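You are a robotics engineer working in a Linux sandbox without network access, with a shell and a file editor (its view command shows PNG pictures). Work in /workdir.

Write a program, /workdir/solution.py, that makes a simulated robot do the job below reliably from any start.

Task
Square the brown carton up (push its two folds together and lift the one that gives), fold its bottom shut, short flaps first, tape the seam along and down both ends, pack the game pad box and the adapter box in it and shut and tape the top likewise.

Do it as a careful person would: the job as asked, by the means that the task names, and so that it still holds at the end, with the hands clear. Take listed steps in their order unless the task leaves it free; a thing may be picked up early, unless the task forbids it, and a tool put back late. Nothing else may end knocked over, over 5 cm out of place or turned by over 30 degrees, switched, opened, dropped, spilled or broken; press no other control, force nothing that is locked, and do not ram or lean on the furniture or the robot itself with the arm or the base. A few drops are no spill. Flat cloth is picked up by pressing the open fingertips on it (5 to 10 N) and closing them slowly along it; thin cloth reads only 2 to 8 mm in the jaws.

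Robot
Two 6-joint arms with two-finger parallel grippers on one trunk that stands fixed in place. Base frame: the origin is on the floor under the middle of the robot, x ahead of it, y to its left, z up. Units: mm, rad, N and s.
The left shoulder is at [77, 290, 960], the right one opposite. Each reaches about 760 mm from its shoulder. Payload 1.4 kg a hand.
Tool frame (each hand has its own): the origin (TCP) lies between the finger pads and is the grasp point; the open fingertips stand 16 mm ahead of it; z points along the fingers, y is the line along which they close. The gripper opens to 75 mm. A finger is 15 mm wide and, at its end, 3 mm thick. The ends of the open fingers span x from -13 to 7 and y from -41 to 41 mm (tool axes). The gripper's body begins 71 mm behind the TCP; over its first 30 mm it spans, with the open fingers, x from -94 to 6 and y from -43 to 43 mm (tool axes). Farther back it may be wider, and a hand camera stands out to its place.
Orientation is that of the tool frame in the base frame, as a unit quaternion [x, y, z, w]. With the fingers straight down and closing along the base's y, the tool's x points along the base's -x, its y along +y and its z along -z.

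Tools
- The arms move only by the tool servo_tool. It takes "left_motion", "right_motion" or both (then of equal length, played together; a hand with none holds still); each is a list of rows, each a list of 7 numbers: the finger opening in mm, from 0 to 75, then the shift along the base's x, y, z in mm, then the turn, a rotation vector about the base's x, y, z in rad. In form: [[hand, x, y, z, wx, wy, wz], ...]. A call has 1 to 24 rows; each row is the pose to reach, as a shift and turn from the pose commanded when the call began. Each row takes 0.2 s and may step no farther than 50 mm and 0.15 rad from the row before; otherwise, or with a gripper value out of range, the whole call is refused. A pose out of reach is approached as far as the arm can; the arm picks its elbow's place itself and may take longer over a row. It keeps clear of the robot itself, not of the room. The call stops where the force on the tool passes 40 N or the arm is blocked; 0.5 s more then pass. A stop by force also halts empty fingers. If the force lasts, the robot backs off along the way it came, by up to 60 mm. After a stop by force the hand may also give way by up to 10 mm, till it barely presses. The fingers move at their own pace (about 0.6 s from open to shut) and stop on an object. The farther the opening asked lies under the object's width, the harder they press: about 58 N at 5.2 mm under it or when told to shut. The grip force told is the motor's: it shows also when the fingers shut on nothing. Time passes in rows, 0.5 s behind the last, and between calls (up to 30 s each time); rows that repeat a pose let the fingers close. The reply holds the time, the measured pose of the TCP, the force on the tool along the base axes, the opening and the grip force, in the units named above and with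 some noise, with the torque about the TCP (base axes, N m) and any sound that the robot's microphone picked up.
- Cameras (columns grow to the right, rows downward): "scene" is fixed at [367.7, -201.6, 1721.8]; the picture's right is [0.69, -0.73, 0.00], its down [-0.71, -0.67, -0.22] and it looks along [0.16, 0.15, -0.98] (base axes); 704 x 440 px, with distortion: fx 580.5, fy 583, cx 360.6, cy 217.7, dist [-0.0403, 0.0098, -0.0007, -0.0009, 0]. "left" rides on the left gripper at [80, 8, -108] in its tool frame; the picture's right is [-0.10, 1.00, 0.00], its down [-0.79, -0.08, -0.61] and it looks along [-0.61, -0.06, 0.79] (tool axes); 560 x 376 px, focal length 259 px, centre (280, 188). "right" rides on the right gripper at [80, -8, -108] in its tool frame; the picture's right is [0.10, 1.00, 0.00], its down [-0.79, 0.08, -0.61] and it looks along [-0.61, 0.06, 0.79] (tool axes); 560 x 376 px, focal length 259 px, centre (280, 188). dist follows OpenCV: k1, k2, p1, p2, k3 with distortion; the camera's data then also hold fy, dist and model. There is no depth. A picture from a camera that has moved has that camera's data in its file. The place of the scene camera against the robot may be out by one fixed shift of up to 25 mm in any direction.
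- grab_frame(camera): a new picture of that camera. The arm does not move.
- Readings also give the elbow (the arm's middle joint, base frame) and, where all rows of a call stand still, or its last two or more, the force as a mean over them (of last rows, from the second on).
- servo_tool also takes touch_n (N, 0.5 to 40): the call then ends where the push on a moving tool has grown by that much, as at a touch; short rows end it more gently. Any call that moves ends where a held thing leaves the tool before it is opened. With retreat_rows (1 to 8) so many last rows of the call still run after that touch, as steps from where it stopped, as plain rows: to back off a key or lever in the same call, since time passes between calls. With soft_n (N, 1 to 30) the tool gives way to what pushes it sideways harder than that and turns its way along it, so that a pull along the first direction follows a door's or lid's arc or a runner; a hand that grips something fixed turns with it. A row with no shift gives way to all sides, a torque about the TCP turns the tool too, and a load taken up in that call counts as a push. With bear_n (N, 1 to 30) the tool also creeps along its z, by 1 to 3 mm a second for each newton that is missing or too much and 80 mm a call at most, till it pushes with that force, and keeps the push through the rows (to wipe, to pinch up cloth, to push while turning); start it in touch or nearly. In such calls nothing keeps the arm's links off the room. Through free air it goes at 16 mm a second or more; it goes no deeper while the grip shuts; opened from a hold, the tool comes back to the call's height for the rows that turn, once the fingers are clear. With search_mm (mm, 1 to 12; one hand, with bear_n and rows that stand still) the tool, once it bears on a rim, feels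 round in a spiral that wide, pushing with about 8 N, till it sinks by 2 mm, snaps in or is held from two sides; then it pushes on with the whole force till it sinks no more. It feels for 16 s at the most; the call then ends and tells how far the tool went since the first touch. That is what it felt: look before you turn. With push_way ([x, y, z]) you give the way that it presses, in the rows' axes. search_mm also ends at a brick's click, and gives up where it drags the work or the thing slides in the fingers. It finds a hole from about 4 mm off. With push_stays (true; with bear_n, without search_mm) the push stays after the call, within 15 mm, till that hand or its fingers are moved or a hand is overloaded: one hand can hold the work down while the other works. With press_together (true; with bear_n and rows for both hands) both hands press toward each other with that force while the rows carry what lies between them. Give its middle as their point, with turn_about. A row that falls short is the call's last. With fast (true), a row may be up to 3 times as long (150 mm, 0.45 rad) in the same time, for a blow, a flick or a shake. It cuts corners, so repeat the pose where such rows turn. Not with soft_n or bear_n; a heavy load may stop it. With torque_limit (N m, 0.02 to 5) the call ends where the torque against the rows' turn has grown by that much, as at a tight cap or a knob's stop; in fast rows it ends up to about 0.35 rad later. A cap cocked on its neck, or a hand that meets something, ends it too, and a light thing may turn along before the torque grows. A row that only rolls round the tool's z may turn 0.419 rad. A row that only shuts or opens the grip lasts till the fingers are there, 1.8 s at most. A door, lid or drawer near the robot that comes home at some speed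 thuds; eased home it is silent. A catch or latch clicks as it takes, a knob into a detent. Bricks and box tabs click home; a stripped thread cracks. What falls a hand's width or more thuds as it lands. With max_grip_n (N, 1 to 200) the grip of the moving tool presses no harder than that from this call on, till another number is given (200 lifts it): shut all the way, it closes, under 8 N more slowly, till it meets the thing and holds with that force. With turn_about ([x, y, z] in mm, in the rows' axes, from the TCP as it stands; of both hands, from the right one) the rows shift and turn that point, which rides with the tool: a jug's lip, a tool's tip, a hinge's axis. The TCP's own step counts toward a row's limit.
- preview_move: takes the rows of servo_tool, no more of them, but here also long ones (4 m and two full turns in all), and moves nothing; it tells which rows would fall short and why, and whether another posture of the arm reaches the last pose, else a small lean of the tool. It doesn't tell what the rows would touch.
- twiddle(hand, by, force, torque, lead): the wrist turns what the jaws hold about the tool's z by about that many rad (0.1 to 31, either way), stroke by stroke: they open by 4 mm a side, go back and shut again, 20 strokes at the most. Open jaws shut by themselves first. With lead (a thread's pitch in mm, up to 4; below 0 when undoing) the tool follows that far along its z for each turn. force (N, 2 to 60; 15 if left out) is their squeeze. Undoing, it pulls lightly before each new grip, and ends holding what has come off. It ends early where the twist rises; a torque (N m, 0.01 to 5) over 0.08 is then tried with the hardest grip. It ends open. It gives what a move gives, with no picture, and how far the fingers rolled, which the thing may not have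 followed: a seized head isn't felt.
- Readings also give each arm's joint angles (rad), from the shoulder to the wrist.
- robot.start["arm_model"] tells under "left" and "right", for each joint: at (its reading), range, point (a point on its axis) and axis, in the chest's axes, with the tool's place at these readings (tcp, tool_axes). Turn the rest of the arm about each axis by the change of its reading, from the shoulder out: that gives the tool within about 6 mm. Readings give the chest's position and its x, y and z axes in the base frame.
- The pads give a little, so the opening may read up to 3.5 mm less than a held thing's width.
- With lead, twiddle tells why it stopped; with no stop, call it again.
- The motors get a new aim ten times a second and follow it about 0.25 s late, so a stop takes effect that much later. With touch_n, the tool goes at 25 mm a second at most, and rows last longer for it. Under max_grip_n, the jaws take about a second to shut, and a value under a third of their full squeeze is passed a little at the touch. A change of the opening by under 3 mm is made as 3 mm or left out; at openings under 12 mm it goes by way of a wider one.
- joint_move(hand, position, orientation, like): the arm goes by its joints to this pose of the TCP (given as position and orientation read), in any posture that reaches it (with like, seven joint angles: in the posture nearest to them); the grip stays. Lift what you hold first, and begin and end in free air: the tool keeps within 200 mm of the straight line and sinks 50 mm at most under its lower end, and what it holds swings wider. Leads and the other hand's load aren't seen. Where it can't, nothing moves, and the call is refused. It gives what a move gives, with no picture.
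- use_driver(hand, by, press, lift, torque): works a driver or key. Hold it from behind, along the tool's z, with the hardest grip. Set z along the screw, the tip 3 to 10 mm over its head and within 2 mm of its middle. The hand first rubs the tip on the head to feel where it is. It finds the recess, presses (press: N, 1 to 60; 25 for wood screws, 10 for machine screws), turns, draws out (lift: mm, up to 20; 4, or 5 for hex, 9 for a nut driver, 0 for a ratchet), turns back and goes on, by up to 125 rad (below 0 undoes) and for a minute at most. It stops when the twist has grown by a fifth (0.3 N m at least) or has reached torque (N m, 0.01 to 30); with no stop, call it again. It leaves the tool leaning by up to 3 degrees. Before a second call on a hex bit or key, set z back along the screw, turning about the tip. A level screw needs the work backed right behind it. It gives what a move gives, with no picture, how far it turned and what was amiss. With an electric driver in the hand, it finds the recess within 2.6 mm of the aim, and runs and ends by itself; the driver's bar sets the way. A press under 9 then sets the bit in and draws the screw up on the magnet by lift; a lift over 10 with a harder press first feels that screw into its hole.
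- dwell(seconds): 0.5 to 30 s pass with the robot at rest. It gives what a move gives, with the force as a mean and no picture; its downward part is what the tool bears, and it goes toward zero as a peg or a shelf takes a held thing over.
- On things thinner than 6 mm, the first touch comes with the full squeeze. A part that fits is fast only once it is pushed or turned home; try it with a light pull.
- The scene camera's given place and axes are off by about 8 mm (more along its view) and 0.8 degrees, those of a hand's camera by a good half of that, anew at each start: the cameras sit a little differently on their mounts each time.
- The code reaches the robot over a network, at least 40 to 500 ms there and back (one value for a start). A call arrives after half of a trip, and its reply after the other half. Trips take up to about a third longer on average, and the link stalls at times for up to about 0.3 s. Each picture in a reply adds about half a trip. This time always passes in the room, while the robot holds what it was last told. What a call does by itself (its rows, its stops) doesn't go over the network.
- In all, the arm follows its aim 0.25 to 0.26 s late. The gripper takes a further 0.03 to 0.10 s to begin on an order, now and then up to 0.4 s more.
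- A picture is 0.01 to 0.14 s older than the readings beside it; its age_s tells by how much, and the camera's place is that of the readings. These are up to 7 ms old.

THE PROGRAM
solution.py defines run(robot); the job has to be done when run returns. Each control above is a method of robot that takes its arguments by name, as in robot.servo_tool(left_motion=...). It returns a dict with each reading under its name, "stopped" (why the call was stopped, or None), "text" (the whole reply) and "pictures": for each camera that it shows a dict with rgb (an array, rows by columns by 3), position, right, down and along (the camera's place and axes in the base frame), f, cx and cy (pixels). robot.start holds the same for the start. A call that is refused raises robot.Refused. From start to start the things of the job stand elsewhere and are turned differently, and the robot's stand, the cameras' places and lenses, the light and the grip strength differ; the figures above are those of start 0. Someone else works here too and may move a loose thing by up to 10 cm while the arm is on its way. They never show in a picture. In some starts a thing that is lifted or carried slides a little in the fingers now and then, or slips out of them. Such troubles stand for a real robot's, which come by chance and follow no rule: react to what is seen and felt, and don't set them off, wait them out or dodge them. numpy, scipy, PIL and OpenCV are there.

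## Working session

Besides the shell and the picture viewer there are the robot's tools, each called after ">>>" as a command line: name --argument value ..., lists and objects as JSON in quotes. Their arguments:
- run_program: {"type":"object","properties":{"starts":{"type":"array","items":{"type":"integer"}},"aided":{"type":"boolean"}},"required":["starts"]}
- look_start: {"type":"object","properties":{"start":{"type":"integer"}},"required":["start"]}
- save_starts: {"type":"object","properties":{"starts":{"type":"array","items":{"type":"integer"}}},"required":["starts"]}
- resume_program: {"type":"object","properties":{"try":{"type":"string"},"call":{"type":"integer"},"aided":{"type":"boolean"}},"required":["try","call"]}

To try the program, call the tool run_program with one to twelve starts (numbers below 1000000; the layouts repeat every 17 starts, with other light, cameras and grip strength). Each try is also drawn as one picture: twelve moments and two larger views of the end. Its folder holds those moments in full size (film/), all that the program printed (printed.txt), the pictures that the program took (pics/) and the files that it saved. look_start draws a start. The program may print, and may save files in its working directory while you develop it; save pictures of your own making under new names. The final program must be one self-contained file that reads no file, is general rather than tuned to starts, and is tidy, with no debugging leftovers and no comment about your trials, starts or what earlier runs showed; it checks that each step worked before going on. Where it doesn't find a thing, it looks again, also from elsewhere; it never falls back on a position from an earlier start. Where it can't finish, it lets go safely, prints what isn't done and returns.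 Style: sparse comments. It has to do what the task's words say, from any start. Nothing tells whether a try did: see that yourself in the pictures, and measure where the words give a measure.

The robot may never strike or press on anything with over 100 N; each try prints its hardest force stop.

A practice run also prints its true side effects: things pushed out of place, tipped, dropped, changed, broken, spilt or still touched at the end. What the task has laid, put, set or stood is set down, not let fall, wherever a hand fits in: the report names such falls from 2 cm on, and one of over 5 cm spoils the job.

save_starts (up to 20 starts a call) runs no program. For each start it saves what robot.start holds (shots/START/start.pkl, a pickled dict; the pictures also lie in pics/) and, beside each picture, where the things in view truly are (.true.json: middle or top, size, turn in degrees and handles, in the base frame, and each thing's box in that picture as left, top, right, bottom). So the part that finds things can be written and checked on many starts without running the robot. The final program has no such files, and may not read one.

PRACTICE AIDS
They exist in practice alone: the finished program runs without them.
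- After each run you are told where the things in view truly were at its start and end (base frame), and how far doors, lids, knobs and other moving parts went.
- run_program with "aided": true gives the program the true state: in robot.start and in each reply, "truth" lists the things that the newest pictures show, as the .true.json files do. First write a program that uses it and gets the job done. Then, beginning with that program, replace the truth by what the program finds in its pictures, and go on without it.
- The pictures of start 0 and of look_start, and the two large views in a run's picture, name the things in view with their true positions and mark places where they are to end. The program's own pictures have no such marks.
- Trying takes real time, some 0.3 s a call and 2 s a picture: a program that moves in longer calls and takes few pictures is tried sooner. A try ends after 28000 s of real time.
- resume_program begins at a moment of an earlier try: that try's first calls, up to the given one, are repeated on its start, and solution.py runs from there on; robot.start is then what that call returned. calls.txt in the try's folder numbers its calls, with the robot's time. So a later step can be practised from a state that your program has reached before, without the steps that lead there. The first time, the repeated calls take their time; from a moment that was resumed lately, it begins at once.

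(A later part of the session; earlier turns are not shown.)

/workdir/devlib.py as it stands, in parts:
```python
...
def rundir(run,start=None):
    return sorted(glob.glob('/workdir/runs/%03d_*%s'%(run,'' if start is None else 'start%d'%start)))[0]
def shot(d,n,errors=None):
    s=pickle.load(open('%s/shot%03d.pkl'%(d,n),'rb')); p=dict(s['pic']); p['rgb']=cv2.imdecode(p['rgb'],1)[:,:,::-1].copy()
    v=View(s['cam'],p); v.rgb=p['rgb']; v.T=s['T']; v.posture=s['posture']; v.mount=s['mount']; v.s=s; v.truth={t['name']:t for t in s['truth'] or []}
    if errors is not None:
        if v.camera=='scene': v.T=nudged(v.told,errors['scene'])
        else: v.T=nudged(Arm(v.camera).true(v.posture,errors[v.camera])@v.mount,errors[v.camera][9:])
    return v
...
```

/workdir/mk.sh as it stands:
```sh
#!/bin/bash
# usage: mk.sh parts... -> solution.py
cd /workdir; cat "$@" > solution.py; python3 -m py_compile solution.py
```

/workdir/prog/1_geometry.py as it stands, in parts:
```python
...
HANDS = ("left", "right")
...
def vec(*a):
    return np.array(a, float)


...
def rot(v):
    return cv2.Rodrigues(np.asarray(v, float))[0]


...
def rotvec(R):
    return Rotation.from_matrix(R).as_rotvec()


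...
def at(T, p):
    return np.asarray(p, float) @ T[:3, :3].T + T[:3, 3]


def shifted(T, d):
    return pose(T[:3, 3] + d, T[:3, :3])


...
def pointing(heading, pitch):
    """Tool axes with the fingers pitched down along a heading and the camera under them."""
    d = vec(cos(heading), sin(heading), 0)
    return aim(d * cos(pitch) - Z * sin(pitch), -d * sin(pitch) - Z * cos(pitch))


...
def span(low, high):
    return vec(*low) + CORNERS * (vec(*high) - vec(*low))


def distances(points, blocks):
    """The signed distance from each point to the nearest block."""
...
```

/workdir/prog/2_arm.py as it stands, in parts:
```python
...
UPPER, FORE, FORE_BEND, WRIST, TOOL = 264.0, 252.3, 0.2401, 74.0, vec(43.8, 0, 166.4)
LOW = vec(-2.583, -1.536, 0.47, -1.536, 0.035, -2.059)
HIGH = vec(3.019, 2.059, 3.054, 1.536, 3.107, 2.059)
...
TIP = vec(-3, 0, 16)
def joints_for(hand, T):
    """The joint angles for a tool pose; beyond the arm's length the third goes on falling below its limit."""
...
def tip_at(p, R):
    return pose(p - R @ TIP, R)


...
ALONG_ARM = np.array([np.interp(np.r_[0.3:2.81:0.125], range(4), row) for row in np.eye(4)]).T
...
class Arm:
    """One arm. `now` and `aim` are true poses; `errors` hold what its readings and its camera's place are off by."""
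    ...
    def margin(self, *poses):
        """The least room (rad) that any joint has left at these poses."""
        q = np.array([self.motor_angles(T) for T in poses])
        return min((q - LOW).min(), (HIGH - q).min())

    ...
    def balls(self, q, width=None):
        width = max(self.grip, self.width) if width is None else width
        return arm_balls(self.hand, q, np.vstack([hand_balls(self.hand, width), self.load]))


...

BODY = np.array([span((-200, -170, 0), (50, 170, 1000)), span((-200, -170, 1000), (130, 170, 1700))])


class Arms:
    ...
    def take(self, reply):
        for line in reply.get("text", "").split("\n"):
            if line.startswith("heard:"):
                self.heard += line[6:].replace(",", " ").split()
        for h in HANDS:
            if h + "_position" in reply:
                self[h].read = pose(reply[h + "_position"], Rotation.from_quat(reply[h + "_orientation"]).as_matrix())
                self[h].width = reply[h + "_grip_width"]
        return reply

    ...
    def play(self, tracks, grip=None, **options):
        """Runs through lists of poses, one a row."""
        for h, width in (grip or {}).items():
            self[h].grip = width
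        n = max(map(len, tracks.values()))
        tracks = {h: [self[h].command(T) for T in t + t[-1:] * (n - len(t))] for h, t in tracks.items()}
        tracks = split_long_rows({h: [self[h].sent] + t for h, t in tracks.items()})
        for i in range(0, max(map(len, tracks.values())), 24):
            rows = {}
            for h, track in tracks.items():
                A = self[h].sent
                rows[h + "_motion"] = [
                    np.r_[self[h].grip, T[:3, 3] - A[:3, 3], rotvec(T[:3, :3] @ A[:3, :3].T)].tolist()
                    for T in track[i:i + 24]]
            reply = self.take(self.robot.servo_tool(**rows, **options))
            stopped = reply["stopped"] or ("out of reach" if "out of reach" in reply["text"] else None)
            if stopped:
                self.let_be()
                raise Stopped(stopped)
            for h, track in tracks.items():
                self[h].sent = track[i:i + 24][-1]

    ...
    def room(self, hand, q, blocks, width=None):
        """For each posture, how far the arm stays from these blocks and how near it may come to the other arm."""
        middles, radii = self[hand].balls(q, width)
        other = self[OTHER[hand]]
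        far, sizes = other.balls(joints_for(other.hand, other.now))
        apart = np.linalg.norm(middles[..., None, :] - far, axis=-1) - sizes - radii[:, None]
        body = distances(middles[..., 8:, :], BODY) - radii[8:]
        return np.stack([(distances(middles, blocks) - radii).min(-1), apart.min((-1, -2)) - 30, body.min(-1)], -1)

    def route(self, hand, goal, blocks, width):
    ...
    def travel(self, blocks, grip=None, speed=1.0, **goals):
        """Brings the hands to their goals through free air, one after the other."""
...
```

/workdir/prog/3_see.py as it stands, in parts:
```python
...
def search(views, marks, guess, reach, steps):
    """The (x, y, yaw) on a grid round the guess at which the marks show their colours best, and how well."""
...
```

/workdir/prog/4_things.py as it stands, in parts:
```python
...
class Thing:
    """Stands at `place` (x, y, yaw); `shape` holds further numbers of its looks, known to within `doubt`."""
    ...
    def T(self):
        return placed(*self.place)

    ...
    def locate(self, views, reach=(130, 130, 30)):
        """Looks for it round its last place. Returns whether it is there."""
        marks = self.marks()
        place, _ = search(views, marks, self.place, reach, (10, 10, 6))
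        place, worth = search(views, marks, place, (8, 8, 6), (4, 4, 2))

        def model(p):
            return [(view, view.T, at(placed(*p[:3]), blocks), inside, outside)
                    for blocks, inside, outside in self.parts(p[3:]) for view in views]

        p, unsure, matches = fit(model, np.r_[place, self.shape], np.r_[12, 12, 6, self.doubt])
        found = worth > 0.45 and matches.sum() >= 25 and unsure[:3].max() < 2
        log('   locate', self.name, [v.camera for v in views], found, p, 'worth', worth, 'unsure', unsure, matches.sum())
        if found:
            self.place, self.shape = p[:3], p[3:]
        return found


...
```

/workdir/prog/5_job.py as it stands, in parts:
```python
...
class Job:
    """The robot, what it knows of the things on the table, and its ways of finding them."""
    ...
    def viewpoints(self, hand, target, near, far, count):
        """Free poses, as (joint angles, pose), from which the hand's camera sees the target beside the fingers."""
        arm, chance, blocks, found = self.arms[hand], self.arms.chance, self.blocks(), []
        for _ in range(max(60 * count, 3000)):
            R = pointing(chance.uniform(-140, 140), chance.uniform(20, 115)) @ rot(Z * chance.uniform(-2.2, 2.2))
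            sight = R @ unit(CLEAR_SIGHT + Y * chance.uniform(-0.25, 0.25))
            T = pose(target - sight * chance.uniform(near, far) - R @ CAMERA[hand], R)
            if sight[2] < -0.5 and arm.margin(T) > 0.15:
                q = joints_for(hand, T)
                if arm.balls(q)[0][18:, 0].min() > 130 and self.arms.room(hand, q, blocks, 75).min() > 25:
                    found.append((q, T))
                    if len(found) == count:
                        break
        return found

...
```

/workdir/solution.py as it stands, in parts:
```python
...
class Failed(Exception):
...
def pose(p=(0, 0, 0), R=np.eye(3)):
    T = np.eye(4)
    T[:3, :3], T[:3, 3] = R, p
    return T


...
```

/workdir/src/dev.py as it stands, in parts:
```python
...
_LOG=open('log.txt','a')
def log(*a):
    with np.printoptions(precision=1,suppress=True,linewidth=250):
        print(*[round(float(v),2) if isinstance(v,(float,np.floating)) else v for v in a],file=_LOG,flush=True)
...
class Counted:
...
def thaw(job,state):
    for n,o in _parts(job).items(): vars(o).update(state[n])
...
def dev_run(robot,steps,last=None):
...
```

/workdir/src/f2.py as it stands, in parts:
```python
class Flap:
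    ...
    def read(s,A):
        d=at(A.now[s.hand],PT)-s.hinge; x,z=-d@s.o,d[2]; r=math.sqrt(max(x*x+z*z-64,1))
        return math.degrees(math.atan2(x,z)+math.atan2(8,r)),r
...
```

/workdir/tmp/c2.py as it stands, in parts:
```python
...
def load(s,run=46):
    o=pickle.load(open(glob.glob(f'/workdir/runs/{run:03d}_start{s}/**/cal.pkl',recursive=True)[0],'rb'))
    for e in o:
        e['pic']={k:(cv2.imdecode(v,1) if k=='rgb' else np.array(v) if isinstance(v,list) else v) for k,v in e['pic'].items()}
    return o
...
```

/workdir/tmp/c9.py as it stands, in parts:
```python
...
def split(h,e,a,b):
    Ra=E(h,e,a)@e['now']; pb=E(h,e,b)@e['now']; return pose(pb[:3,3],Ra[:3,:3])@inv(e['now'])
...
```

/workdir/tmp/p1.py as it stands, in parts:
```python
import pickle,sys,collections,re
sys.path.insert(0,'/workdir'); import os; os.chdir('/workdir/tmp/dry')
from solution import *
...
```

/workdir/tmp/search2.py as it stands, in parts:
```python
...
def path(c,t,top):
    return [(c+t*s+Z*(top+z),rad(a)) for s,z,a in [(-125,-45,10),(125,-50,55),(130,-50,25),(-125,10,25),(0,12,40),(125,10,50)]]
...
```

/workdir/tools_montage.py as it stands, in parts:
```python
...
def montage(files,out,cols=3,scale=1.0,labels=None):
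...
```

```bash
cd /workdir; ./lg 54 36; ./lg 54 41 locate; ./lg 54 35 locate
```

```text
#### 054_start36
== survey call 0 t 0
calibrated [ 275.4 -117.5   32.8] [207 118  82 111 112  57 100 143 133 110 115 109 144 164 148  75 135   0  88 128 121 207]
  #22 lW=2
   locate tape gun ['scene'] True [ 325.4 -496.4    4.8] worth 0.82 unsure [1.  1.  0.7] 64
  #23 lW=2
   locate game pad box ['scene'] True [383.2  92.2 -10.4] worth 0.96 unsure [1.1 0.8 1.2] 75
  #24 lW=2
   locate adapter box ['scene'] False [325.9 217.8  16.2] worth 0.88 unsure [1.1 1.  2.1] 55
  #26 lW=2
   locate adapter box ['left', 'scene'] False [507.1 401.7   5.4] worth 0.4 unsure [2.4 2.5 5.1] 12
  #28 lW=2
   locate adapter box ['left', 'scene'] True [318.3 219.9  15.7] worth 0.68 unsure [0.4 0.3 0.6] 129
room 148.0 428.0 -768.0 [ 608. -210.   15.] 0.94
== lay call 56 t 69
  #29 lW=2
   locate carton ['scene'] True [ 275.3 -117.6   32.8    2.     0.     0.     0.     0. ] worth 0.95 unsure [0.6 0.7 0.3 0.1 0.1 0.1 0.1 0.1] 213
flat place [ 275.3 -117.6   32.8] 151.57 [ 410. -140.    0.] 24.19
  #30 lW=2
   locate carton ['scene'] True [ 275. -118.   33.    2.    0.    0.    0.    0.] worth 0.77 unsure [1.  0.9 0.4 0.1 0.1 0.1 0.1 0.1] 140
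   TEXT 61 77.0 ["left hand out of reach, : row 10 (row 10: the arm would meet the robot's body; short by 6.0 mm and 0.017 rad)"]
FAILED call 61     ~~~~~~~~~^^^^^^^^^^^^^^^^^^^^^^^^^^^^^^^^^^^^^^^^^^^^^^^^^^^^^^^^^^^^^^^^^^^^^^^^^^^^
  File "solution.py", line 1160, in _dev_play
    try: return _play(self,tracks,*a,**k)
                ~~~~~^^^^^^^^^^^^^^^^^^^^
  File "solution.py", line 342, in play
    raise Stopped(stopped)
<run_path>.Stopped: out of reach
  #31 lW=2
#### 054_start41
== survey call 0 t 0
calibrated [ 469.4 -160.7   15.6] [269 121 156 137 120 146 146 122 140 143 252 171 200 101 142 123  96 150  93 119 138 269]
  #22 bW=178 [472, -162, 742] y-74.0 t0
  #23 bW=178 [472, -162, 742] y-74.0 t0
  #24 bW=178 [472, -162, 742] y-74.0 t0
room 300.0 432.0 -764.0 [ 768. -122.   -9.] 0.98
== lay call 50 t 82
  #25 bW=178 [472, -162, 742] y-74.0 t0
flat place [ 469.4 -160.7   15.6] 84.88 [ 425. -120.    0.] 15.0
  #26 lW=2 [472, -162, 742] y-74.0 t0
   REACH 56 left -0.26
   REACH 57 left -0.28
dragged to [ 425. -120.    0.]
  #27 lW=2 [457, -140, 742] y-92.0 t0
flat place [ 455.1 -138.5   -2.4] 32.03 [ 425. -120.    0.] 15.0
== square call 59 t 106
  #28 lW=2 [457, -140, 742] y-92.0 t0
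  #29 lW=2 [457, -140, 742] y-92.0 t0
folds -1.14 0.89 [  1.5 110.9   0.4] [  -0.3 -273.4   -0.4]
  arc (15, 18) [  2.2 116.   -1.4] [  -2.2 -275.3   32.2]
  arc (90, 4) [17.8 76.  -1.5] [  -0.8 -277.7  170.6]
  arc (115, 4) [ -4.1 -19.   13.2] [  -1.7 -169.7  136.4]
  over [ -1.5  97.  166.1] [   1.9 -129.4  113.6]
  #30 lW=92.5 [451, -257, 742] y-92.0 t0
== stand call 79 t 162
stand up [ 430. -170.   45.] 15 0.11
FAILED call 79     ~~~~~~~~~~^^^^^^^^^^^^^^^^^^^^^^^^^^^^^^^
  File "solution.py", line 774, in travel
    self.arms.travel(self.blocks(), grip, **goals)
    ~~~~~~~~~~~~~~~~^^^^^^^^^^^^^^^^^^^^^^^^^^^^^^
  File "solution.py", line 418, in travel
    raise Failed(f"no free way for the {waiting[0]} hand")
<run_path>.Failed: no free way for the right hand

  #31 lW=92.5 [451, -257, 742] y-92.0 t0
#### 054_start35
== survey call 0 t 0
calibrated [475.9 -84.2 -13.6] [262 103  83 118 128 161 123 131 166 103 119 125 135 111 160  72 115 148 175 127 127 260]
  #22 bW=178 [480, -84, 742] y-104.0 t0
  #23 bW=178 [480, -84, 742] y-104.0 t0
  #24 bW=178 [480, -84, 742] y-104.0 t0
room 300.0 428.0 -760.0 [ 768. -178.   -9.] 0.99
== lay call 50 t 77
  #25 bW=178 [480, -84, 742] y-104.0 t0
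flat place [475.9 -84.2 -13.7] 202.47 [ 425. -110.    0.] 12.0
  #26 lW=2 [480, -84, 742] y-104.0 t0
dragged to [ 425. -110.    0.]
  #27 lW=2 [482, -124, 742] y-103.0 t0
flat place [ 477.8 -124.1  -12.5] 196.74 [ 425. -110.    0.] 12.0
  #28 lW=2 [482, -124, 742] y-103.0 t0
dragged to [ 425. -110.    0.]
  #29 lW=2 [520, -165, 742] y-104.0 t0
flat place [ 515.8 -164.5  -13.5] 357.6 [ 425. -110.    0.] 12.0
   REACH 67 left -0.21
   TEXT 67 118.2 ["left hand out of reach, : row 13 (row 13: the arm would meet the robot's body; short by 46.0 mm and 0.087 rad)"]
FAILED call 67     ~~~~~~~~~^^^^^^^^^^^^^^^^^^^^^^^^^^^^^^^^^^^^^^^^^^^^^^^^^^^^^^^^^^^^^^^^^^^^^^^^^^^^^^^^^^^^^^^^^^^^^
  File "solution.py", line 1160, in _dev_play
    try: return _play(self,tracks,*a,**k)
                ~~~~~^^^^^^^^^^^^^^^^^^^^
  File "solution.py", line 342, in play
    raise Stopped(stopped)
<run_path>.Stopped: out of reach

  #30 lW=2 [520, -165, 742] y-104.0 t0
```

```bash
cd /workdir; ./p <<'E'
for s,c0 in ((35,50),(41,50),(36,56)):
  for r in pickle.load(open(rundir(54,s)+'/rec.pkl','rb')):
    if c0<r['call']<c0+(18 if s==35 else 9): log(s,r['call'],*[x for h in HANDS for x in (h[0],at(r[h]['now'],TIP).round(),'aim',at(r[h]['aim'],TIP).round(),r[h]['F'].round())])
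d=rundir(54,35); montage([shot(d,n).rgb for n in (26,27,28,30)],'tmp/a.png',2,0.8)
E
sed -n '56,70p' runs/054_start35/calls.txt | cut -c1-200
```

```text
35 52 l [391.  50. 792.] aim [389.  51. 790.] [-0. -0. -1.] r [ 200. -399.  990.] aim [ 200. -400.  991.] [-0.  0.  1.]
35 53 l [391.  50. 792.] aim [389.  51. 790.] [-0. -0. -1.] r [ 421. -304.  815.] aim [ 423. -303.  815.] [ 0.  0. -0.]
35 55 l [417.  32. 748.] aim [415.  36. 713.] [  0.  -1. -11.] r [ 424. -303.  752.] aim [ 415. -304.  728.] [  0.   0. -11.]
35 56 l [408.  -3. 749.] aim [403. -38. 713.] [ -1.  -5. -10.] r [ 429. -334.  752.] aim [ 419. -345.  728.] [  0.  -2. -10.]
35 57 l [420. -36. 815.] aim [417. -39. 818.] [-0. -0.  1.] r [ 424. -335.  816.] aim [ 425. -335.  820.] [0. 0. 2.]
35 59 l [294.  93. 765.] aim [297.  92. 767.] [0. 0. 2.] r [ 424. -335.  815.] aim [ 425. -335.  820.] [0. 0. 2.]
35 60 l [293.  93. 764.] aim [297.  92. 767.] [0. 0. 2.] r [ 430. -342.  816.] aim [ 429. -344.  815.] [-0. -0. -0.]
35 62 l [331.  65. 741.] aim [335.  66. 714.] [  1.  -1. -12.] r [ 429. -343.  748.] aim [ 421. -343.  727.] [ 0. -0. -9.]
35 64 l [371.  15. 742.] aim [401. -29. 712.] [ 3. -5. -8.] r [ 430. -340.  748.] aim [ 413. -327.  727.] [-1.  2. -8.]
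35 65 l [420. -38. 816.] aim [417. -39. 818.] [-0. -0.  0.] r [ 422. -337.  817.] aim [ 425. -335.  820.] [0. 1. 1.]
35 67 l [269. 170. 798.] aim [269. 170. 798.] [0. 0. 0.] r [ 423. -337.  817.] aim [ 423. -337.  817.] [0. 0. 0.]
41 52 l [344.  -4. 786.] aim [345.  -2. 786.] [0. 0. 0.] r [ 207. -392.  988.] aim [ 206. -393.  990.] [-0. -0.  1.]
41 53 l [344.  -4. 786.] aim [345.  -2. 786.] [0. 0. 0.] r [ 529. -375.  814.] aim [ 530. -377.  815.] [-0. -0.  0.]
41 55 l [372. -26. 741.] aim [370. -17. 711.] [ 0. -1. -9.] r [ 530. -377.  750.] aim [ 519. -373.  716.] [ 0. -0. -9.]
41 56 l [374. -27. 747.] aim [347.  22. 669.] [ -4.   4. -21.] r [ 455. -355.  752.] aim [ 398. -339.  727.] [-4.  2. -9.]
41 57 l [376. -16. 770.] aim [379. -15. 774.] [0. 0. 1.] r [ 422. -347.  817.] aim [ 425. -345.  820.] [0. 0. 1.]
36 58 l [242. -61. 813.] aim [240. -63. 815.] [-0. -0.  0.] r [ 201. -403.  990.] aim [ 201. -404.  990.] [-0. -0.  0.]
36 59 l [242. -62. 814.] aim [240. -63. 815.] [-0. -0.  0.] r [ 397. -303.  817.] aim [ 397. -307.  815.] [ 0. -0. -1.]
36 61 l [239. -59. 748.] aim [239. -59. 748.] [0. 0. 0.] r [ 396. -305.  748.] aim [ 396. -305.  748.] [0. 0. 0.]
56 90.8 s servo_tool
57 94.1 s servo_tool
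58 94.2 s grab_frame
59 97.0 s servo_tool
60 98.0 s servo_tool
61 98.2 s grab_frame
62 101.5 s servo_tool
63 107.0 s servo_tool
64 108.5 s servo_tool
65 111.8 s servo_tool
66 112.0 s grab_frame
67 118.2 s servo_tool
68 118.3 s grab_frame
69 118.7 s grab_frame
70 119.0 s grab_frame
```

View /workdir/tmp/a.png

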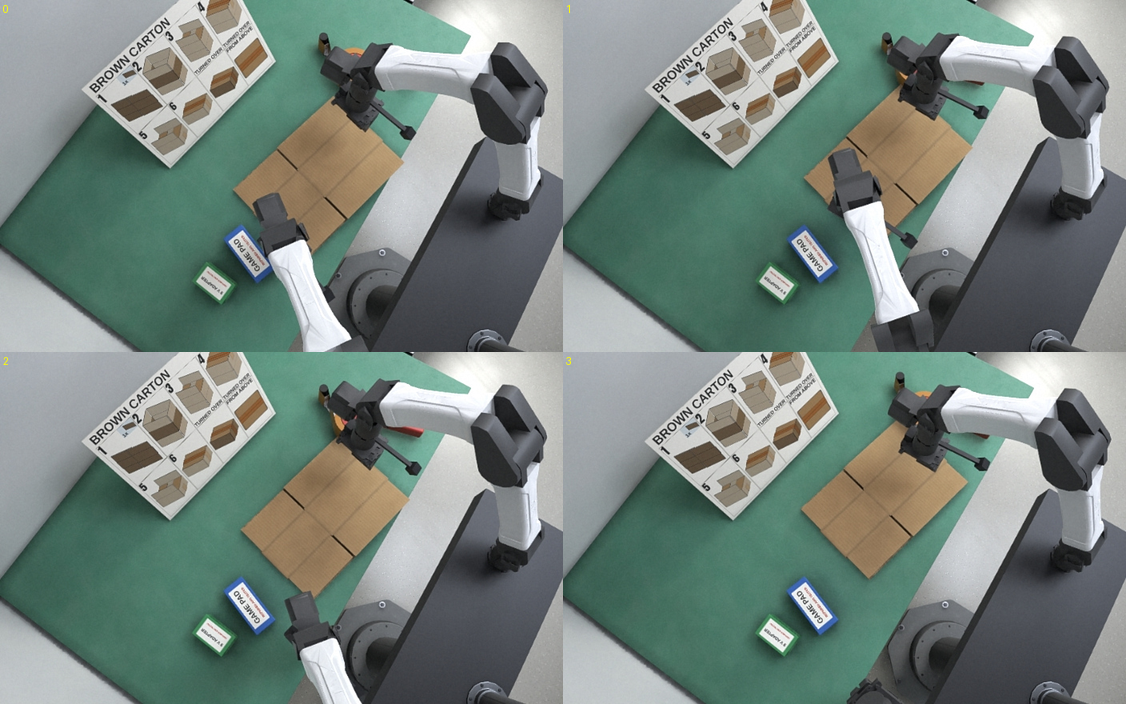

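```bash
cd /workdir
cat > src/t2.py <<'E'
def run(robot):
    job=Job(robot); A=job.arms; job.travel(left=tip_at(vec(250,330,1000),pointing(20,80)),right=tip_at(vec(380,-250,950),pointing(10,70)))
    rng=np.random.default_rng(1); out=[]; arm=A.right
    while len(out)<260:
        R=pointing(rng.uniform(-60,100),rng.uniform(0,100))@rot(Z*rng.uniform(-2,2)); p=vec(400,rng.uniform(-330,90),rng.uniform(745,1050))
        Ts=[tip_at(p-X*d,R) for d in np.arange(0,330,15)]
        ok=[min((q-LOW).min(),(HIGH-q).min())>0.05 for q in (joints_for('right',T) for T in Ts)]
        if sum(ok)<4: continue
        i=ok.index(True); j=(ok[i:]+[False]).index(False)+i; Ts=Ts[i:j]
        if len(Ts)<4 or arm.balls(joints_for('right',Ts[-1]),75)[0][12:,0].min()>130: continue
        S=arm.sent; rows=[np.r_[75,T[:3,3]-S[:3,3],rotvec(T[:3,:3]@S[:3,:3].T)].tolist() for T in Ts]
        try: t=robot.preview_move(right_motion=rows)['text']
        except robot.Refused as e: t='REF '+str(e)
        out.append((Ts,t))
    pickle.dump(out,open('body.pkl','wb'))
E
./mk.sh prog/*.py src/dev.py src/t2.py
```

```text
(no output)
```

>>> run_program --starts '[15]'

```text
start 15: the program ran to its end; ended at 18 s after 262 calls; force stops 0; side effects: none; picture: runs/055_start15/film.png
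truly, at the start (base frame, mm): brown carton middle [440.0, -85.0, 742.0], turned -90.0 degrees; game pad box middle [450.0, 125.0, 760.0], turned -90.0 degrees; brown carton inside top [395.0, -85.0, 823.0], turned -90.0 degrees; adapter box middle [450.0, 220.0, 765.0], turned -90.0 degrees; red tape gun middle [460.0, -494.0, 769.0], turned 0.0 degrees; brown carton right bottom flap middle [353.0, -275.0, 745.0], turned to -0.0 degrees (shut 90.0, open 0.0); brown carton back bottom flap middle [349.0, -245.0, 751.0], turned to 0.0 degrees (shut 90.0, open 0.0); brown carton left bottom flap middle [353.0, -55.0, 748.0], turned to 0.0 degrees (shut 90.0, open 0.0); brown carton left wall middle [440.0, -55.0, 748.0], turned to 2.0 degrees (shut 90.0, open 0.0); brown carton front bottom flap middle [349.0, -85.0, 742.0], turned to 0.0 degrees (shut 90.0, open 0.0); brown carton back wall middle [440.0, -245.0, 751.0], turned to 178.0 degrees (shut 90.0, open 0.0); brown carton left top flap middle [527.0, -55.0, 748.0], turned to 0.0 degrees (shut 90.0, open 0.0); brown carton front top flap middle [531.0, -85.0, 742.0], turned to 0.0 degrees (shut 90.0, open 0.0); brown carton back top flap middle [531.0, -245.0, 751.0], turned to 0.0 degrees (shut 90.0, open 0.0)
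truly, at the end (base frame, mm): brown carton middle [440.0, -85.0, 742.0], turned -90.0 degrees; game pad box middle [450.0, 125.0, 760.0], turned -90.0 degrees; brown carton inside top [395.0, -85.0, 823.0], turned -90.0 degrees; adapter box middle [450.0, 220.0, 765.0], turned -90.0 degrees; brown carton back bottom flap middle [349.0, -245.0, 751.0], turned to 0.0 degrees (shut 90.0, open 0.0); brown carton back wall middle [440.0, -245.0, 751.0], turned to 178.0 degrees (shut 90.0, open 0.0); brown carton back top flap middle [531.0, -245.0, 751.0], turned to 0.0 degrees (shut 90.0, open 0.0); brown carton front bottom flap middle [349.0, -85.0, 742.0], turned to 0.0 degrees (shut 90.0, open 0.0); brown carton left bottom flap middle [353.0, -55.0, 748.0], turned to 0.0 degrees (shut 90.0, open 0.0); brown carton left wall middle [440.0, -55.0, 748.0], turned to 2.0 degrees (shut 90.0, open 0.0); brown carton front top flap middle [531.0, -85.0, 742.0], turned to 0.0 degrees (shut 90.0, open 0.0); brown carton left top flap middle [527.0, -55.0, 748.0], turned to 0.0 degrees (shut 90.0, open 0.0); red tape gun middle [460.0, -494.0, 769.0], turned 0.0 degrees
truly, parts that move: brown carton right bottom flap turns from 90 (shut) to 0 (open) degrees: -0 at the start, -0 to -0 on the way, -0 at the end; brown carton back bottom flap turns from 90 (shut) to 0 (open) degrees: 0 at the start, 0 to 0 on the way, 0 at the end; brown carton left bottom flap turns from 90 (shut) to 0 (open) degrees: 0 at the start, 0 to 0 on the way, 0 at the end; brown carton left wall turns from 90 (shut) to 0 (open) degrees: 2 at the start, 2 to 2 on the way, 2 at the end; brown carton front bottom flap turns from 90 (shut) to 0 (open) degrees: 0 at the start, 0 to 0 on the way, 0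 at the end; brown carton back wall turns from 90 (shut) to 0 (open) degrees: 178 at the start, 178 to 178 on the way, 178 at the end; brown carton left top flap turns from 90 (shut) to 0 (open) degrees: 0 at the start, 0 to 0 on the way, 0 at the end; brown carton front top flap turns from 90 (shut) to 0 (open) degrees: 0 at the start, 0 to 0 on the way, 0 at the end
```

```bash
cd /workdir; ./p <<'E'
o=pickle.load(open(rundir(55)+'/body.pkl','rb'))
for T,t in o[:8]: print(len(T),t[:330])
E
```

```text
18 right hand would fall short: row 11, 12, 13, 14, 15, 16, 17, 18 (row 11: the arm would meet the robot's body; short by 17.0 mm and 0.0 rad; no clear posture reaches the last pose from here)
22 right hand would fall short: row 14, 15, 16, 17, 18, 19, 20, 21, 22 (row 14: the arm would meet the robot's body; short by 7.0 mm and 0.0 rad; no clear posture reaches the last pose from here)
22 right hand would fall short: row 13, 14, 15, 16, 17, 18, 19, 20, 21, 22 (row 13: the arm would meet the robot's body; short by 12.0 mm and 0.0 rad; no clear posture reaches the last pose from here)
22 right hand would fall short: row 22 (row 22: the arm would meet the robot's body; short by 9.0 mm and 0.0 rad; no clear posture reaches the last pose from here; it does with the tool turned by [-0.227, 0.122, -0.017] rad about the base axes)
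12 every row is in reach
19 right hand would fall short: row 17, 18, 19 (row 17: the arm would meet the robot's body; short by 9.0 mm and 0.0 rad; no clear posture reaches the last pose from here; it does with the tool turned by [0.017, 0.087, 0.244] rad about the base axes)
15 every row is in reach
16 right hand would fall short: row 16 (row 16: the arm would meet the robot's body; short by 5.0 mm and 0.0 rad; no clear posture reaches the last pose from here; it does with the tool turned by [-0.175, 0.175, -0.087] rad about the base axes)
```

```bash
cd /workdir; ./p <<'E'
import re
o=pickle.load(open(rundir(55)+'/body.pkl','rb')); A=Arm('right'); A.width=75
B=[];OKs=[]
for Ts,t in o:
    m=re.search(r"row (\d+): the arm would meet the robot's body; short by ([\d.]+)",t)
    if m and int(m[1])>1 and float(m[2])<16:
        T=shifted(Ts[int(m[1])-1],X*float(m[2])); B.append(A.balls(joints_for('right',T))[0])
    elif 'every row' in t: OKs.append(A.balls(joints_for('right',Ts[-1]))[0])
    elif not m: print(t[:150])
r=A.balls(np.zeros(6))[1]; B=np.array(B); OKs=np.array(OKs); print(len(B),len(OKs))
im=np.full((700,1400,3),255,np.uint8)
for P,col in ((OKs,(0,160,0)),(B,(255,0,0))):
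  for p in P:
    k=(p[8:,0]-r[8:]).argmin()+8; x=p[k,0]-r[k]
    cv2.circle(im,(int(100+2*x),int(650-(p[k,2]-700))),2,col,-1); 
    cv2.putText(im,'%d'%x,(int(1250+p[k,1]*1.2),int(650-(p[k,2]-700))),0,0.3,col)
cv2.imwrite('tmp/a.png',im[:,:,::-1])
from scipy.optimize import differential_evolution
def blocks(p): return np.array([span((-200,-p[1],p[2]),(p[0],p[1],p[3])),span((-200,-p[5],p[3]),(p[4],p[5],1700)),span((-200,-p[7],0),(p[6],p[7],p[2]))])
def cl(P,p): return (distances(P[:,8:],blocks(p))-r[8:]).min(1)
def cost(p): return np.abs(cl(B,p)).clip(0,30).sum()+np.maximum(-cl(OKs,p),0).clip(0,30).sum()
res=differential_evolution(cost,[(40,200),(150,450),(700,950),(900,1100),(0,160),(50,300),(0,200),(30,250)],maxiter=60,popsize=12,seed=0,polish=False)
log(res.x,np.percentile(cl(B,res.x),[0,5,25,50,75,95,100]),np.percentile(cl(OKs,res.x),[0,5,25]))
E
```

```text
right hand would fall short: row 1, 2, 3, 4, 5, 6, 7, 8, 9 (row 1: joint 3 at its end (1 is at the shoulder); short by 61.0 mm and 0.855 rad; no clear
right hand would fall short: row 1, 2, 3, 4, 5, 6 (row 1: joint 3 at its end (1 is at the shoulder); short by 113.0 mm and 0.75 rad; no clear posture 
right hand would fall short: row 1, 2, 3, 4, 5, 6, 7, 8, 9, 10 (row 1: joint 6 at its end (1 is at the shoulder); short by 78.0 mm and 1.222 rad; no c
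right hand would fall short: row 1, 2, 3, 4 (row 1: joint 6 at its end (1 is at the shoulder); short by 112.0 mm and 1.204 rad; no clear posture reach
right hand would fall short: row 1, 2, 3, 4 (row 1: joint 6 at its end (1 is at the shoulder); short by 101.0 mm and 0.785 rad; no clear posture reach
right hand would fall short: row 1, 2, 3, 4, 5 (row 1: joint 6 at its end (1 is at the shoulder); short by 110.0 mm and 0.977 rad; no clear posture re
right hand would fall short: row 1, 2, 3, 4 (row 1: joint 3 at its end (1 is at the shoulder); short by 170.0 mm and 0.803 rad; no clear posture reach
right hand would fall short: row 1, 2, 3, 4 (row 1: joint 3 at its end (1 is at the shoulder); short by 141.0 mm and 1.344 rad; no clear posture reach
120 103
[162.9 406.4 898.2 900.    0.3  50.6 158.9  89. ] [-45.7 -28.4 -14.2  -4.8   8.3  56.4  99.7] [-30.  -23.2   1.8]
```

View /workdir/tmp/a.png

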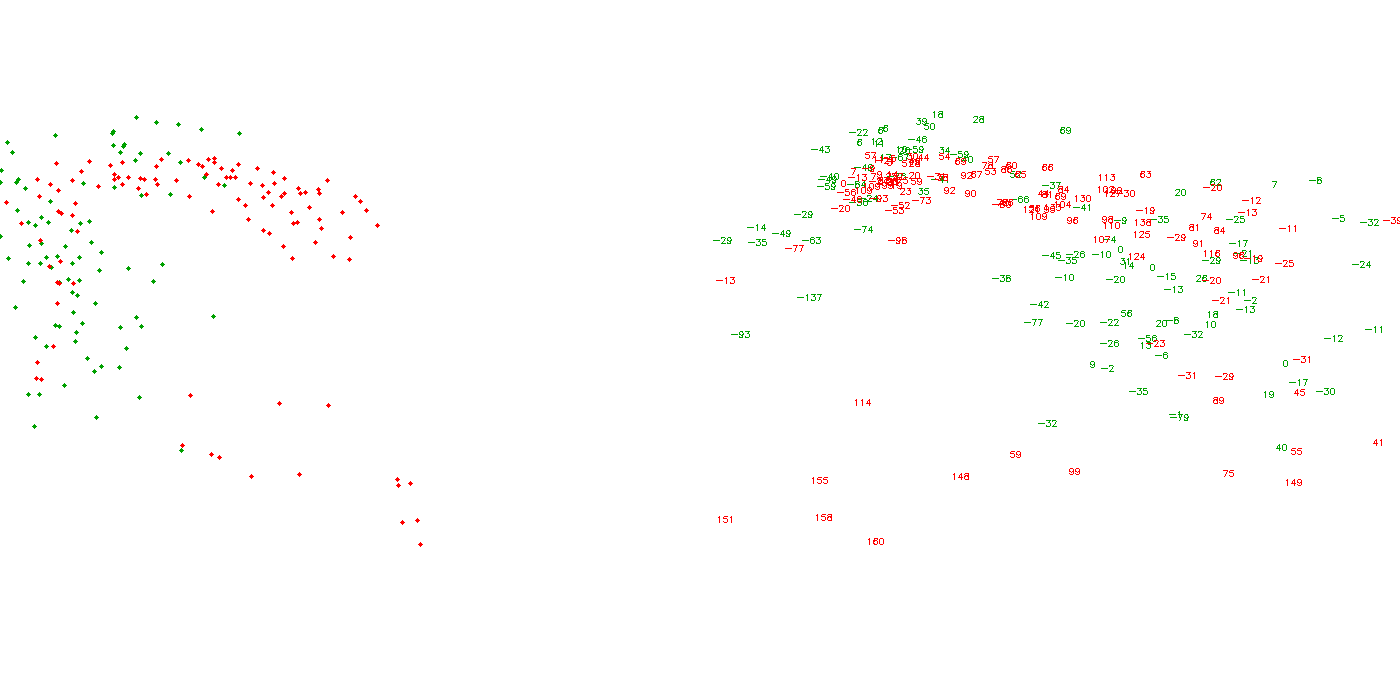

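```bash
cd /workdir; ./p <<'E'
import re
o=pickle.load(open(rundir(55)+'/body.pkl','rb')); A=Arm('right'); A.width=75
B=[];OKs=[];TB=[]
for Ts,t in o:
    m=re.search(r"row (\d+): the arm would meet the robot's body; short by ([\d.]+)",t)
    if m and int(m[1])>1 and float(m[2])<16:
        T=shifted(Ts[int(m[1])-1],X*float(m[2])); B.append(A.balls(joints_for('right',T))[0]); TB.append(T)
        OKs+=[A.balls(joints_for('right',U))[0] for U in Ts[:int(m[1])-1][::-3][:3]]
    elif 'every row' in t: OKs+=[A.balls(joints_for('right',U))[0] for U in Ts[::-3][:4]]
r=A.balls(np.zeros(6))[1]; B=np.array(B); OKs=np.array(OKs)
from scipy.optimize import differential_evolution
def blocks(p): return np.array([span((-400,-p[1],p[2]),(p[0],p[1],p[3]))])
def cl(P,p): return (distances(P[:,12:],blocks(p))-r[12:]).min(1)
def cost(p): return np.abs(cl(B,p)).clip(0,40).sum()+.3*np.maximum(-cl(OKs,p),0).clip(0,30).sum()
res=differential_evolution(cost,[(40,220),(150,550),(600,950),(850,1100)],maxiter=50,popsize=12,seed=0,polish=False)
log(res.x,np.percentile(cl(B,res.x),[0,5,25,50,75,95,100]),np.percentile(cl(OKs,res.x),[0,5,25]))
c=cl(B,res.x)
for k in np.argsort(-c)[:14]: log(c[k],'tip',at(TB[k],TIP).round(),'cam',at(TB[k],(87,-8,-117)).round(),'wrist',at(TB[k],-TOOL).round())
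print()
for k in np.argsort(c)[:6]: log(c[k],'tip',at(TB[k],TIP).round(),'cam',at(TB[k],(87,-8,-117)).round(),'wrist',at(TB[k],-TOOL).round())
E
```

```text
[161.8 449.8 797.4 858.2] [-10.7  -6.2  -1.3   5.8  33.8 117.  145. ] [-9.5  2.1 44. ]
145.04 tip [ 180.   -8. 1036.] cam [ 116. -117. 1136.] wrist [  29.   -7. 1147.]
142.79 tip [  94.   82. 1038.] cam [  26.  -63. 1022.] wrist [  21.  -40. 1160.]
141.59 tip [ 245. -240.  982.] cam [  99. -297. 1021.] wrist [ 163. -284. 1145.]
129.24 tip [ 273. -241.  999.] cam [ 120. -290. 1008.] wrist [ 188. -379. 1092.]
124.56 tip [ 129. -106. 1009.] cam [  41. -223. 1074.] wrist [  11. -112. 1154.]
117.79 tip [ 204.  -44. 1027.] cam [ 101. -155. 1082.] wrist [  21.  -41. 1067.]
116.93 tip [114.  61. 983.] cam [  -4.   20. 1084.] wrist [ 108.   31. 1167.]
113.68 tip [ 180. -268.  995.] cam [  36. -247. 1064.] wrist [ 102. -336. 1150.]
109.25 tip [106.  42. 976.] cam [   1.   -6. 1088.] wrist [ 121.   10. 1159.]
107.82 tip [ 202.    4. 1023.] cam [ 122. -116. 1094.] wrist [  20.  -32. 1047.]
102.04 tip [ 181.   14. 1015.] cam [ 30. -28. 981.] wrist [  28.   -8. 1120.]
96.08 tip [ 112.   62. 1022.] cam [ -7. -35. 975.] wrist [  12.  -70. 1110.]
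89.33 tip [ 144.   78. 1001.] cam [-10.  35. 988.] wrist [  53.  -82. 1029.]
86.38 tip [152.  33. 962.] cam [ 16. -49. 987.] wrist [  31.   26. 1104.]

-10.67 tip [ 241. -303.  796.] cam [ 172. -444.  828.] wrist [ 279. -439.  918.]
-10.61 tip [320.  51. 837.] cam [165.  81. 868.] wrist [215.  38. 991.]
-10.32 tip [279.  64. 752.] cam [170.  29. 865.] wrist [292. -10. 923.]
-7.79 tip [ 265. -132.  849.] cam [ 121. -198.  878.] wrist [110. -70. 934.]
-7.06 tip [ 232. -266.  754.] cam [ 134. -281.  881.] wrist [ 179. -149.  889.]
-6.69 tip [ 321. -214.  818.] cam [ 172. -180.  868.] wrist [ 252. -149.  979.]
```

```bash
cd /workdir; ./p <<'E'
import re
o=pickle.load(open(rundir(55)+'/body.pkl','rb')); A=Arm('right'); A.width=75
B=[];OKs=[];TB=[]
for Ts,t in o:
    m=re.search(r"row (\d+): the arm would meet the robot's body; short by ([\d.]+)",t)
    if m and int(m[1])>1 and float(m[2])<16:
        T=shifted(Ts[int(m[1])-1],X*float(m[2])); B.append(A.balls(joints_for('right',T))[0]); TB.append(T)
        OKs+=[A.balls(joints_for('right',U))[0] for U in Ts[:int(m[1])-1][::-3][:3]]
    elif 'every row' in t: OKs+=[A.balls(joints_for('right',U))[0] for U in Ts[::-3][:4]]
r=A.balls(np.zeros(6))[1]; B=np.array(B); OKs=np.array(OKs); n=len(ALONG_ARM)
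from scipy.optimize import differential_evolution
def cl(P,p):
    bl=np.array([span((-400,-450,797),(162,450,860)),span((-400,-p[1],0),(p[0],p[1],1700)),span((60-p[2],-300-p[2],800),(60+p[2],-300+p[2],p[3]))])
    a=(distances(P[:,12:],bl)-r[12:]).min(1)
    b=(np.linalg.norm(P[:,n:,None]-P[:,None,:5],axis=-1)-r[n:,None]-p[4]).min((1,2))
    return np.minimum(a,b)
def cost(p): return np.abs(cl(B,p)).clip(0,40).sum()+.3*np.maximum(-cl(OKs,p),0).clip(0,30).sum()
res=differential_evolution(cost,[(-60,60),(40,250),(20,90),(900,1050),(20,80)],maxiter=30,popsize=10,seed=0,polish=False)
log(res.x,np.percentile(cl(B,res.x),[0,5,25,50,75,95,100]),np.percentile(cl(OKs,res.x),[0,5,25]))
c=cl(B,res.x)
for k in np.argsort(-c)[:7]: log(c[k],'tip',at(TB[k],TIP).round(),'cam',at(TB[k],(87,-8,-117)).round(),'wrist',at(TB[k],-TOOL).round())
E
```

```text
[-25.7  72.6  47.6 990.4  30.6] [-12.4  -9.5  -3.7   0.2   6.8  14.5  22.8] [-26.5  -2.   18.5]
22.83 tip [ 213. -328.  901.] cam [ 146. -214.  994.] wrist [ 167. -321. 1082.]
22.57 tip [269.  26. 783.] cam [ 351. -106.  826.] wrist [249. -98. 922.]
17.42 tip [ 255. -320.  748.] cam [ 277. -232.  881.] wrist [ 238. -358.  930.]
14.6 tip [ 143. -172.  884.] cam [ 233. -167. 1017.] wrist [ 102. -169. 1067.]
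14.56 tip [213.  66. 817.] cam [ 77.  34. 896.] wrist [176. -14. 982.]
14.54 tip [ 204. -130.  818.] cam [ 110. -166.  944.] wrist [ 215.  -93. 1001.]
14.5 tip [259.   7. 803.] cam [294. -86. 929.] wrist [215.  15. 985.]
```

```bash
cd /workdir; python3 - <<'E'
s=open('prog/2_arm.py').read()
s=s.replace('''BODY = np.array([span((-200, -170, 0), (50, 170, 1000)), span((-200, -170, 1000), (130, 170, 1700))])
''','''BODY = np.array([span((-400, -450, 797), (162, 450, 860)), span((-400, -100, 0), (-10, 100, 1700)),
                 span((10, -350, 800), (110, -250, 990)), span((10, 250, 800), (110, 350, 990))])
''')
s=s.replace('''        body = distances(middles[..., 8:, :], BODY) - radii[8:]
        return np.stack([(distances(middles, blocks) - radii).min(-1), apart.min((-1, -2)) - 30, body.min(-1)], -1)
''','''        body = distances(middles[..., 12:, :], BODY) - radii[12:]
        own = np.linalg.norm(middles[..., 21:, None, :] - middles[..., None, :5, :], axis=-1).min(-1) - radii[21:] - 32
        return np.stack([(distances(middles, blocks) - radii).min(-1), apart.min((-1, -2)) - 30,
                         np.minimum(body.min(-1), own.min(-1)) - 8], -1)

    def ease(self, hand, poses):
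        """What the joints have left (rad) at these poses, or less where the arm comes near the robot's body."""
        q = np.array([joints_for(hand, T) for T in poses])
        return min(self[hand].margin(*poses), self.room(hand, q, BODY, 60)[:, 2].min() / 150)
''')
s=s.replace('''        for h, width in (grip or {}).items():
            self[h].grip = width
''','''        for h, track in tracks.items():
            if self[h].margin(*track) < -0.12:
                raise Failed(f"the {h} hand does not reach that far")
        for h, width in (grip or {}).items():
            self[h].grip = width
''')
open('prog/2_arm.py','w').write(s)
s=open('prog/4_things.py').read()
s=s.replace("unsure[:3].max() < 2\n","unsure[:2].max() < 2 and unsure[2] < 3\n")
open('prog/4_things.py','w').write(s)
s=open('prog/5_job.py').read()
s=s.replace("if arm.balls(q)[0][18:, 0].min() > 130 and self.arms.room","if self.arms.room")
open('prog/5_job.py','w').write(s)
E
cat > dry.py <<'E'
"""Dry run on a perfect mock robot without pictures. usage: dry.py FIRST LAST [run:start | layout ...]"""
import sys,os,glob,pickle,traceback,numpy as np,io
from scipy.spatial.transform import Rotation as Ro
os.makedirs('/workdir/tmp/dry',exist_ok=True); os.chdir('/workdir/tmp/dry'); sys.path.insert(0,'/workdir')
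import solution as S
class Mock:
    class Refused(Exception): pass
    def __init__(s):
        s.T=dict(S.PARK); s.w={h:75 for h in S.HANDS}; s.t=0; s.n=0; s.start=s.reply(); s.job=None; s.worst={}
    def reply(s):
        r=dict(time=round(s.t,1),stopped=None,text='')
        for h in S.HANDS: r.update({h+'_position':s.T[h][:3,3],h+'_orientation':Ro.from_matrix(s.T[h][:3,:3]).as_quat(),h+'_grip_width':s.w[h]})
        return r
    def servo_tool(s,**k):
        s.n+=1; tr={h:[s.T[h]]*24 for h in S.HANDS}; n=0
        for h in S.HANDS:
            rows=k.get(h+'_motion')
            if rows is None: continue
            Ts=[S.pose(s.T[h][:3,3]+r[1:4],S.rot(r[4:])@s.T[h][:3,:3]) for r in rows]; n=len(Ts); tr[h]=Ts
            s.T[h]=Ts[-1]; s.w[h]=rows[-1][0]
        j=s.job; Bs={h:j.arms[h].balls(np.array([S.joints_for(h,T) for T in tr[h][:n]]),s.w[h]) for h in S.HANDS}
        nb={h:len(Bs[h][1])-len(j.arms[h].load) for h in S.HANDS}
        apart=(np.linalg.norm(Bs['left'][0][:,:nb['left'],None]-Bs['right'][0][:,None,:nb['right']],axis=-1)-Bs['left'][1][:nb['left'],None]-Bs['right'][1][:nb['right']]).min()
        if apart<35: S.log('   !! arms',S.CALLS[0],apart)
        for h in S.HANDS:
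            if h+'_motion' not in k: continue
            m,r=Bs[h]; body=(S.distances(m[:,12:nb[h]],S.BODY)-r[12:nb[h]]).min()
            if body<10: S.log('   !! body',S.CALLS[0],h,body)
            for name,b in [('room',j.room[1:])]+[(t.name,t.blocks()) for t in (j.gun,*j.boxes) if t.on_table and t.name not in getattr(j,'allowed',())]:
                c=(S.distances(m,b)-r).min()
                if c<3: S.log('   !!',name,S.CALLS[0],h,c)
        s.t+=0.5+0.2*n; return s.reply()
    def dwell(s,seconds): s.t+=seconds; return s.reply()
S.Job.look=lambda s,c:None
S.Thing.locate=lambda s,*a,**k:True
S.DRY=True
first,last=sys.argv[1:3]; names=[n for n,_ in S.DEV_STEPS]
LAY=pickle.load(open('/workdir/w/layouts.pkl','rb'))
for spec in sys.argv[3:] or sorted(LAY):
    S._LOG=io.StringIO(); S.CALLS[0]=0; m=Mock(); job=S.Job(S.Counted(m)); m.job=job
    if ':' in str(spec):
        r,st=spec.split(':'); c=pickle.load(open(glob.glob('/workdir/runs/%03d_*%s/ckpt_%s.pkl'%(int(r),st,first))[0],'rb')); S.thaw(job,c['state'])
    else: S.thaw(job,LAY[int(spec)])
    for h in S.HANDS: m.T[h]=job.arms[h].read=job.arms[h].sent; m.w[h]=job.arms[h].width
    try:
        for name,step in S.DEV_STEPS[names.index(first):names.index(last)+1]: S.log('==',name); step(job)
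    except Exception: S.log('FAILED',S.CALLS[0],''.join(traceback.format_exc().splitlines(True)[-int(os.environ.get('TB',9)):]))
    L=S._LOG.getvalue().splitlines()
    if not os.environ.get('V'): L=[l for l in L if any(k in l for k in ('!!','REACH','FAILED','File','Error','Failed','==',*os.environ.get('K','@@').split(',')))]; L=[l for l,n in zip(L,L[1:]+['==']) if not(l.startswith('==') and n.startswith('=='))]
    print('#',spec,'t=%.0f calls=%d'%(m.t,m.n),' | '.join(l.strip()[:170] for l in L))
E
cat > src/t1.py <<'E'
DEV_STEPS=[('survey',Job.survey),('lay',lay_straight),('square',square_up),('stand',stand_up),('short',fold_short_flaps),('long',None)]
def run(robot):
    dev_run(robot,DEV_STEPS,LAST)
E
cat > mk <<'E'
#!/bin/bash
# mk LAST: dev build that stops after step LAST
cd /workdir; cat prog/*.py src/dev.py src/t1.py > solution.py; echo "LAST='$1'" >> solution.py; python3 -m py_compile solution.py
E
chmod +x mk
./p <<'E'
d=rundir(54,36); montage([shot(d,n).rgb for n in (25,26,27)],'tmp/a.png',3,0.7)
E
```

```text
(no output)
```

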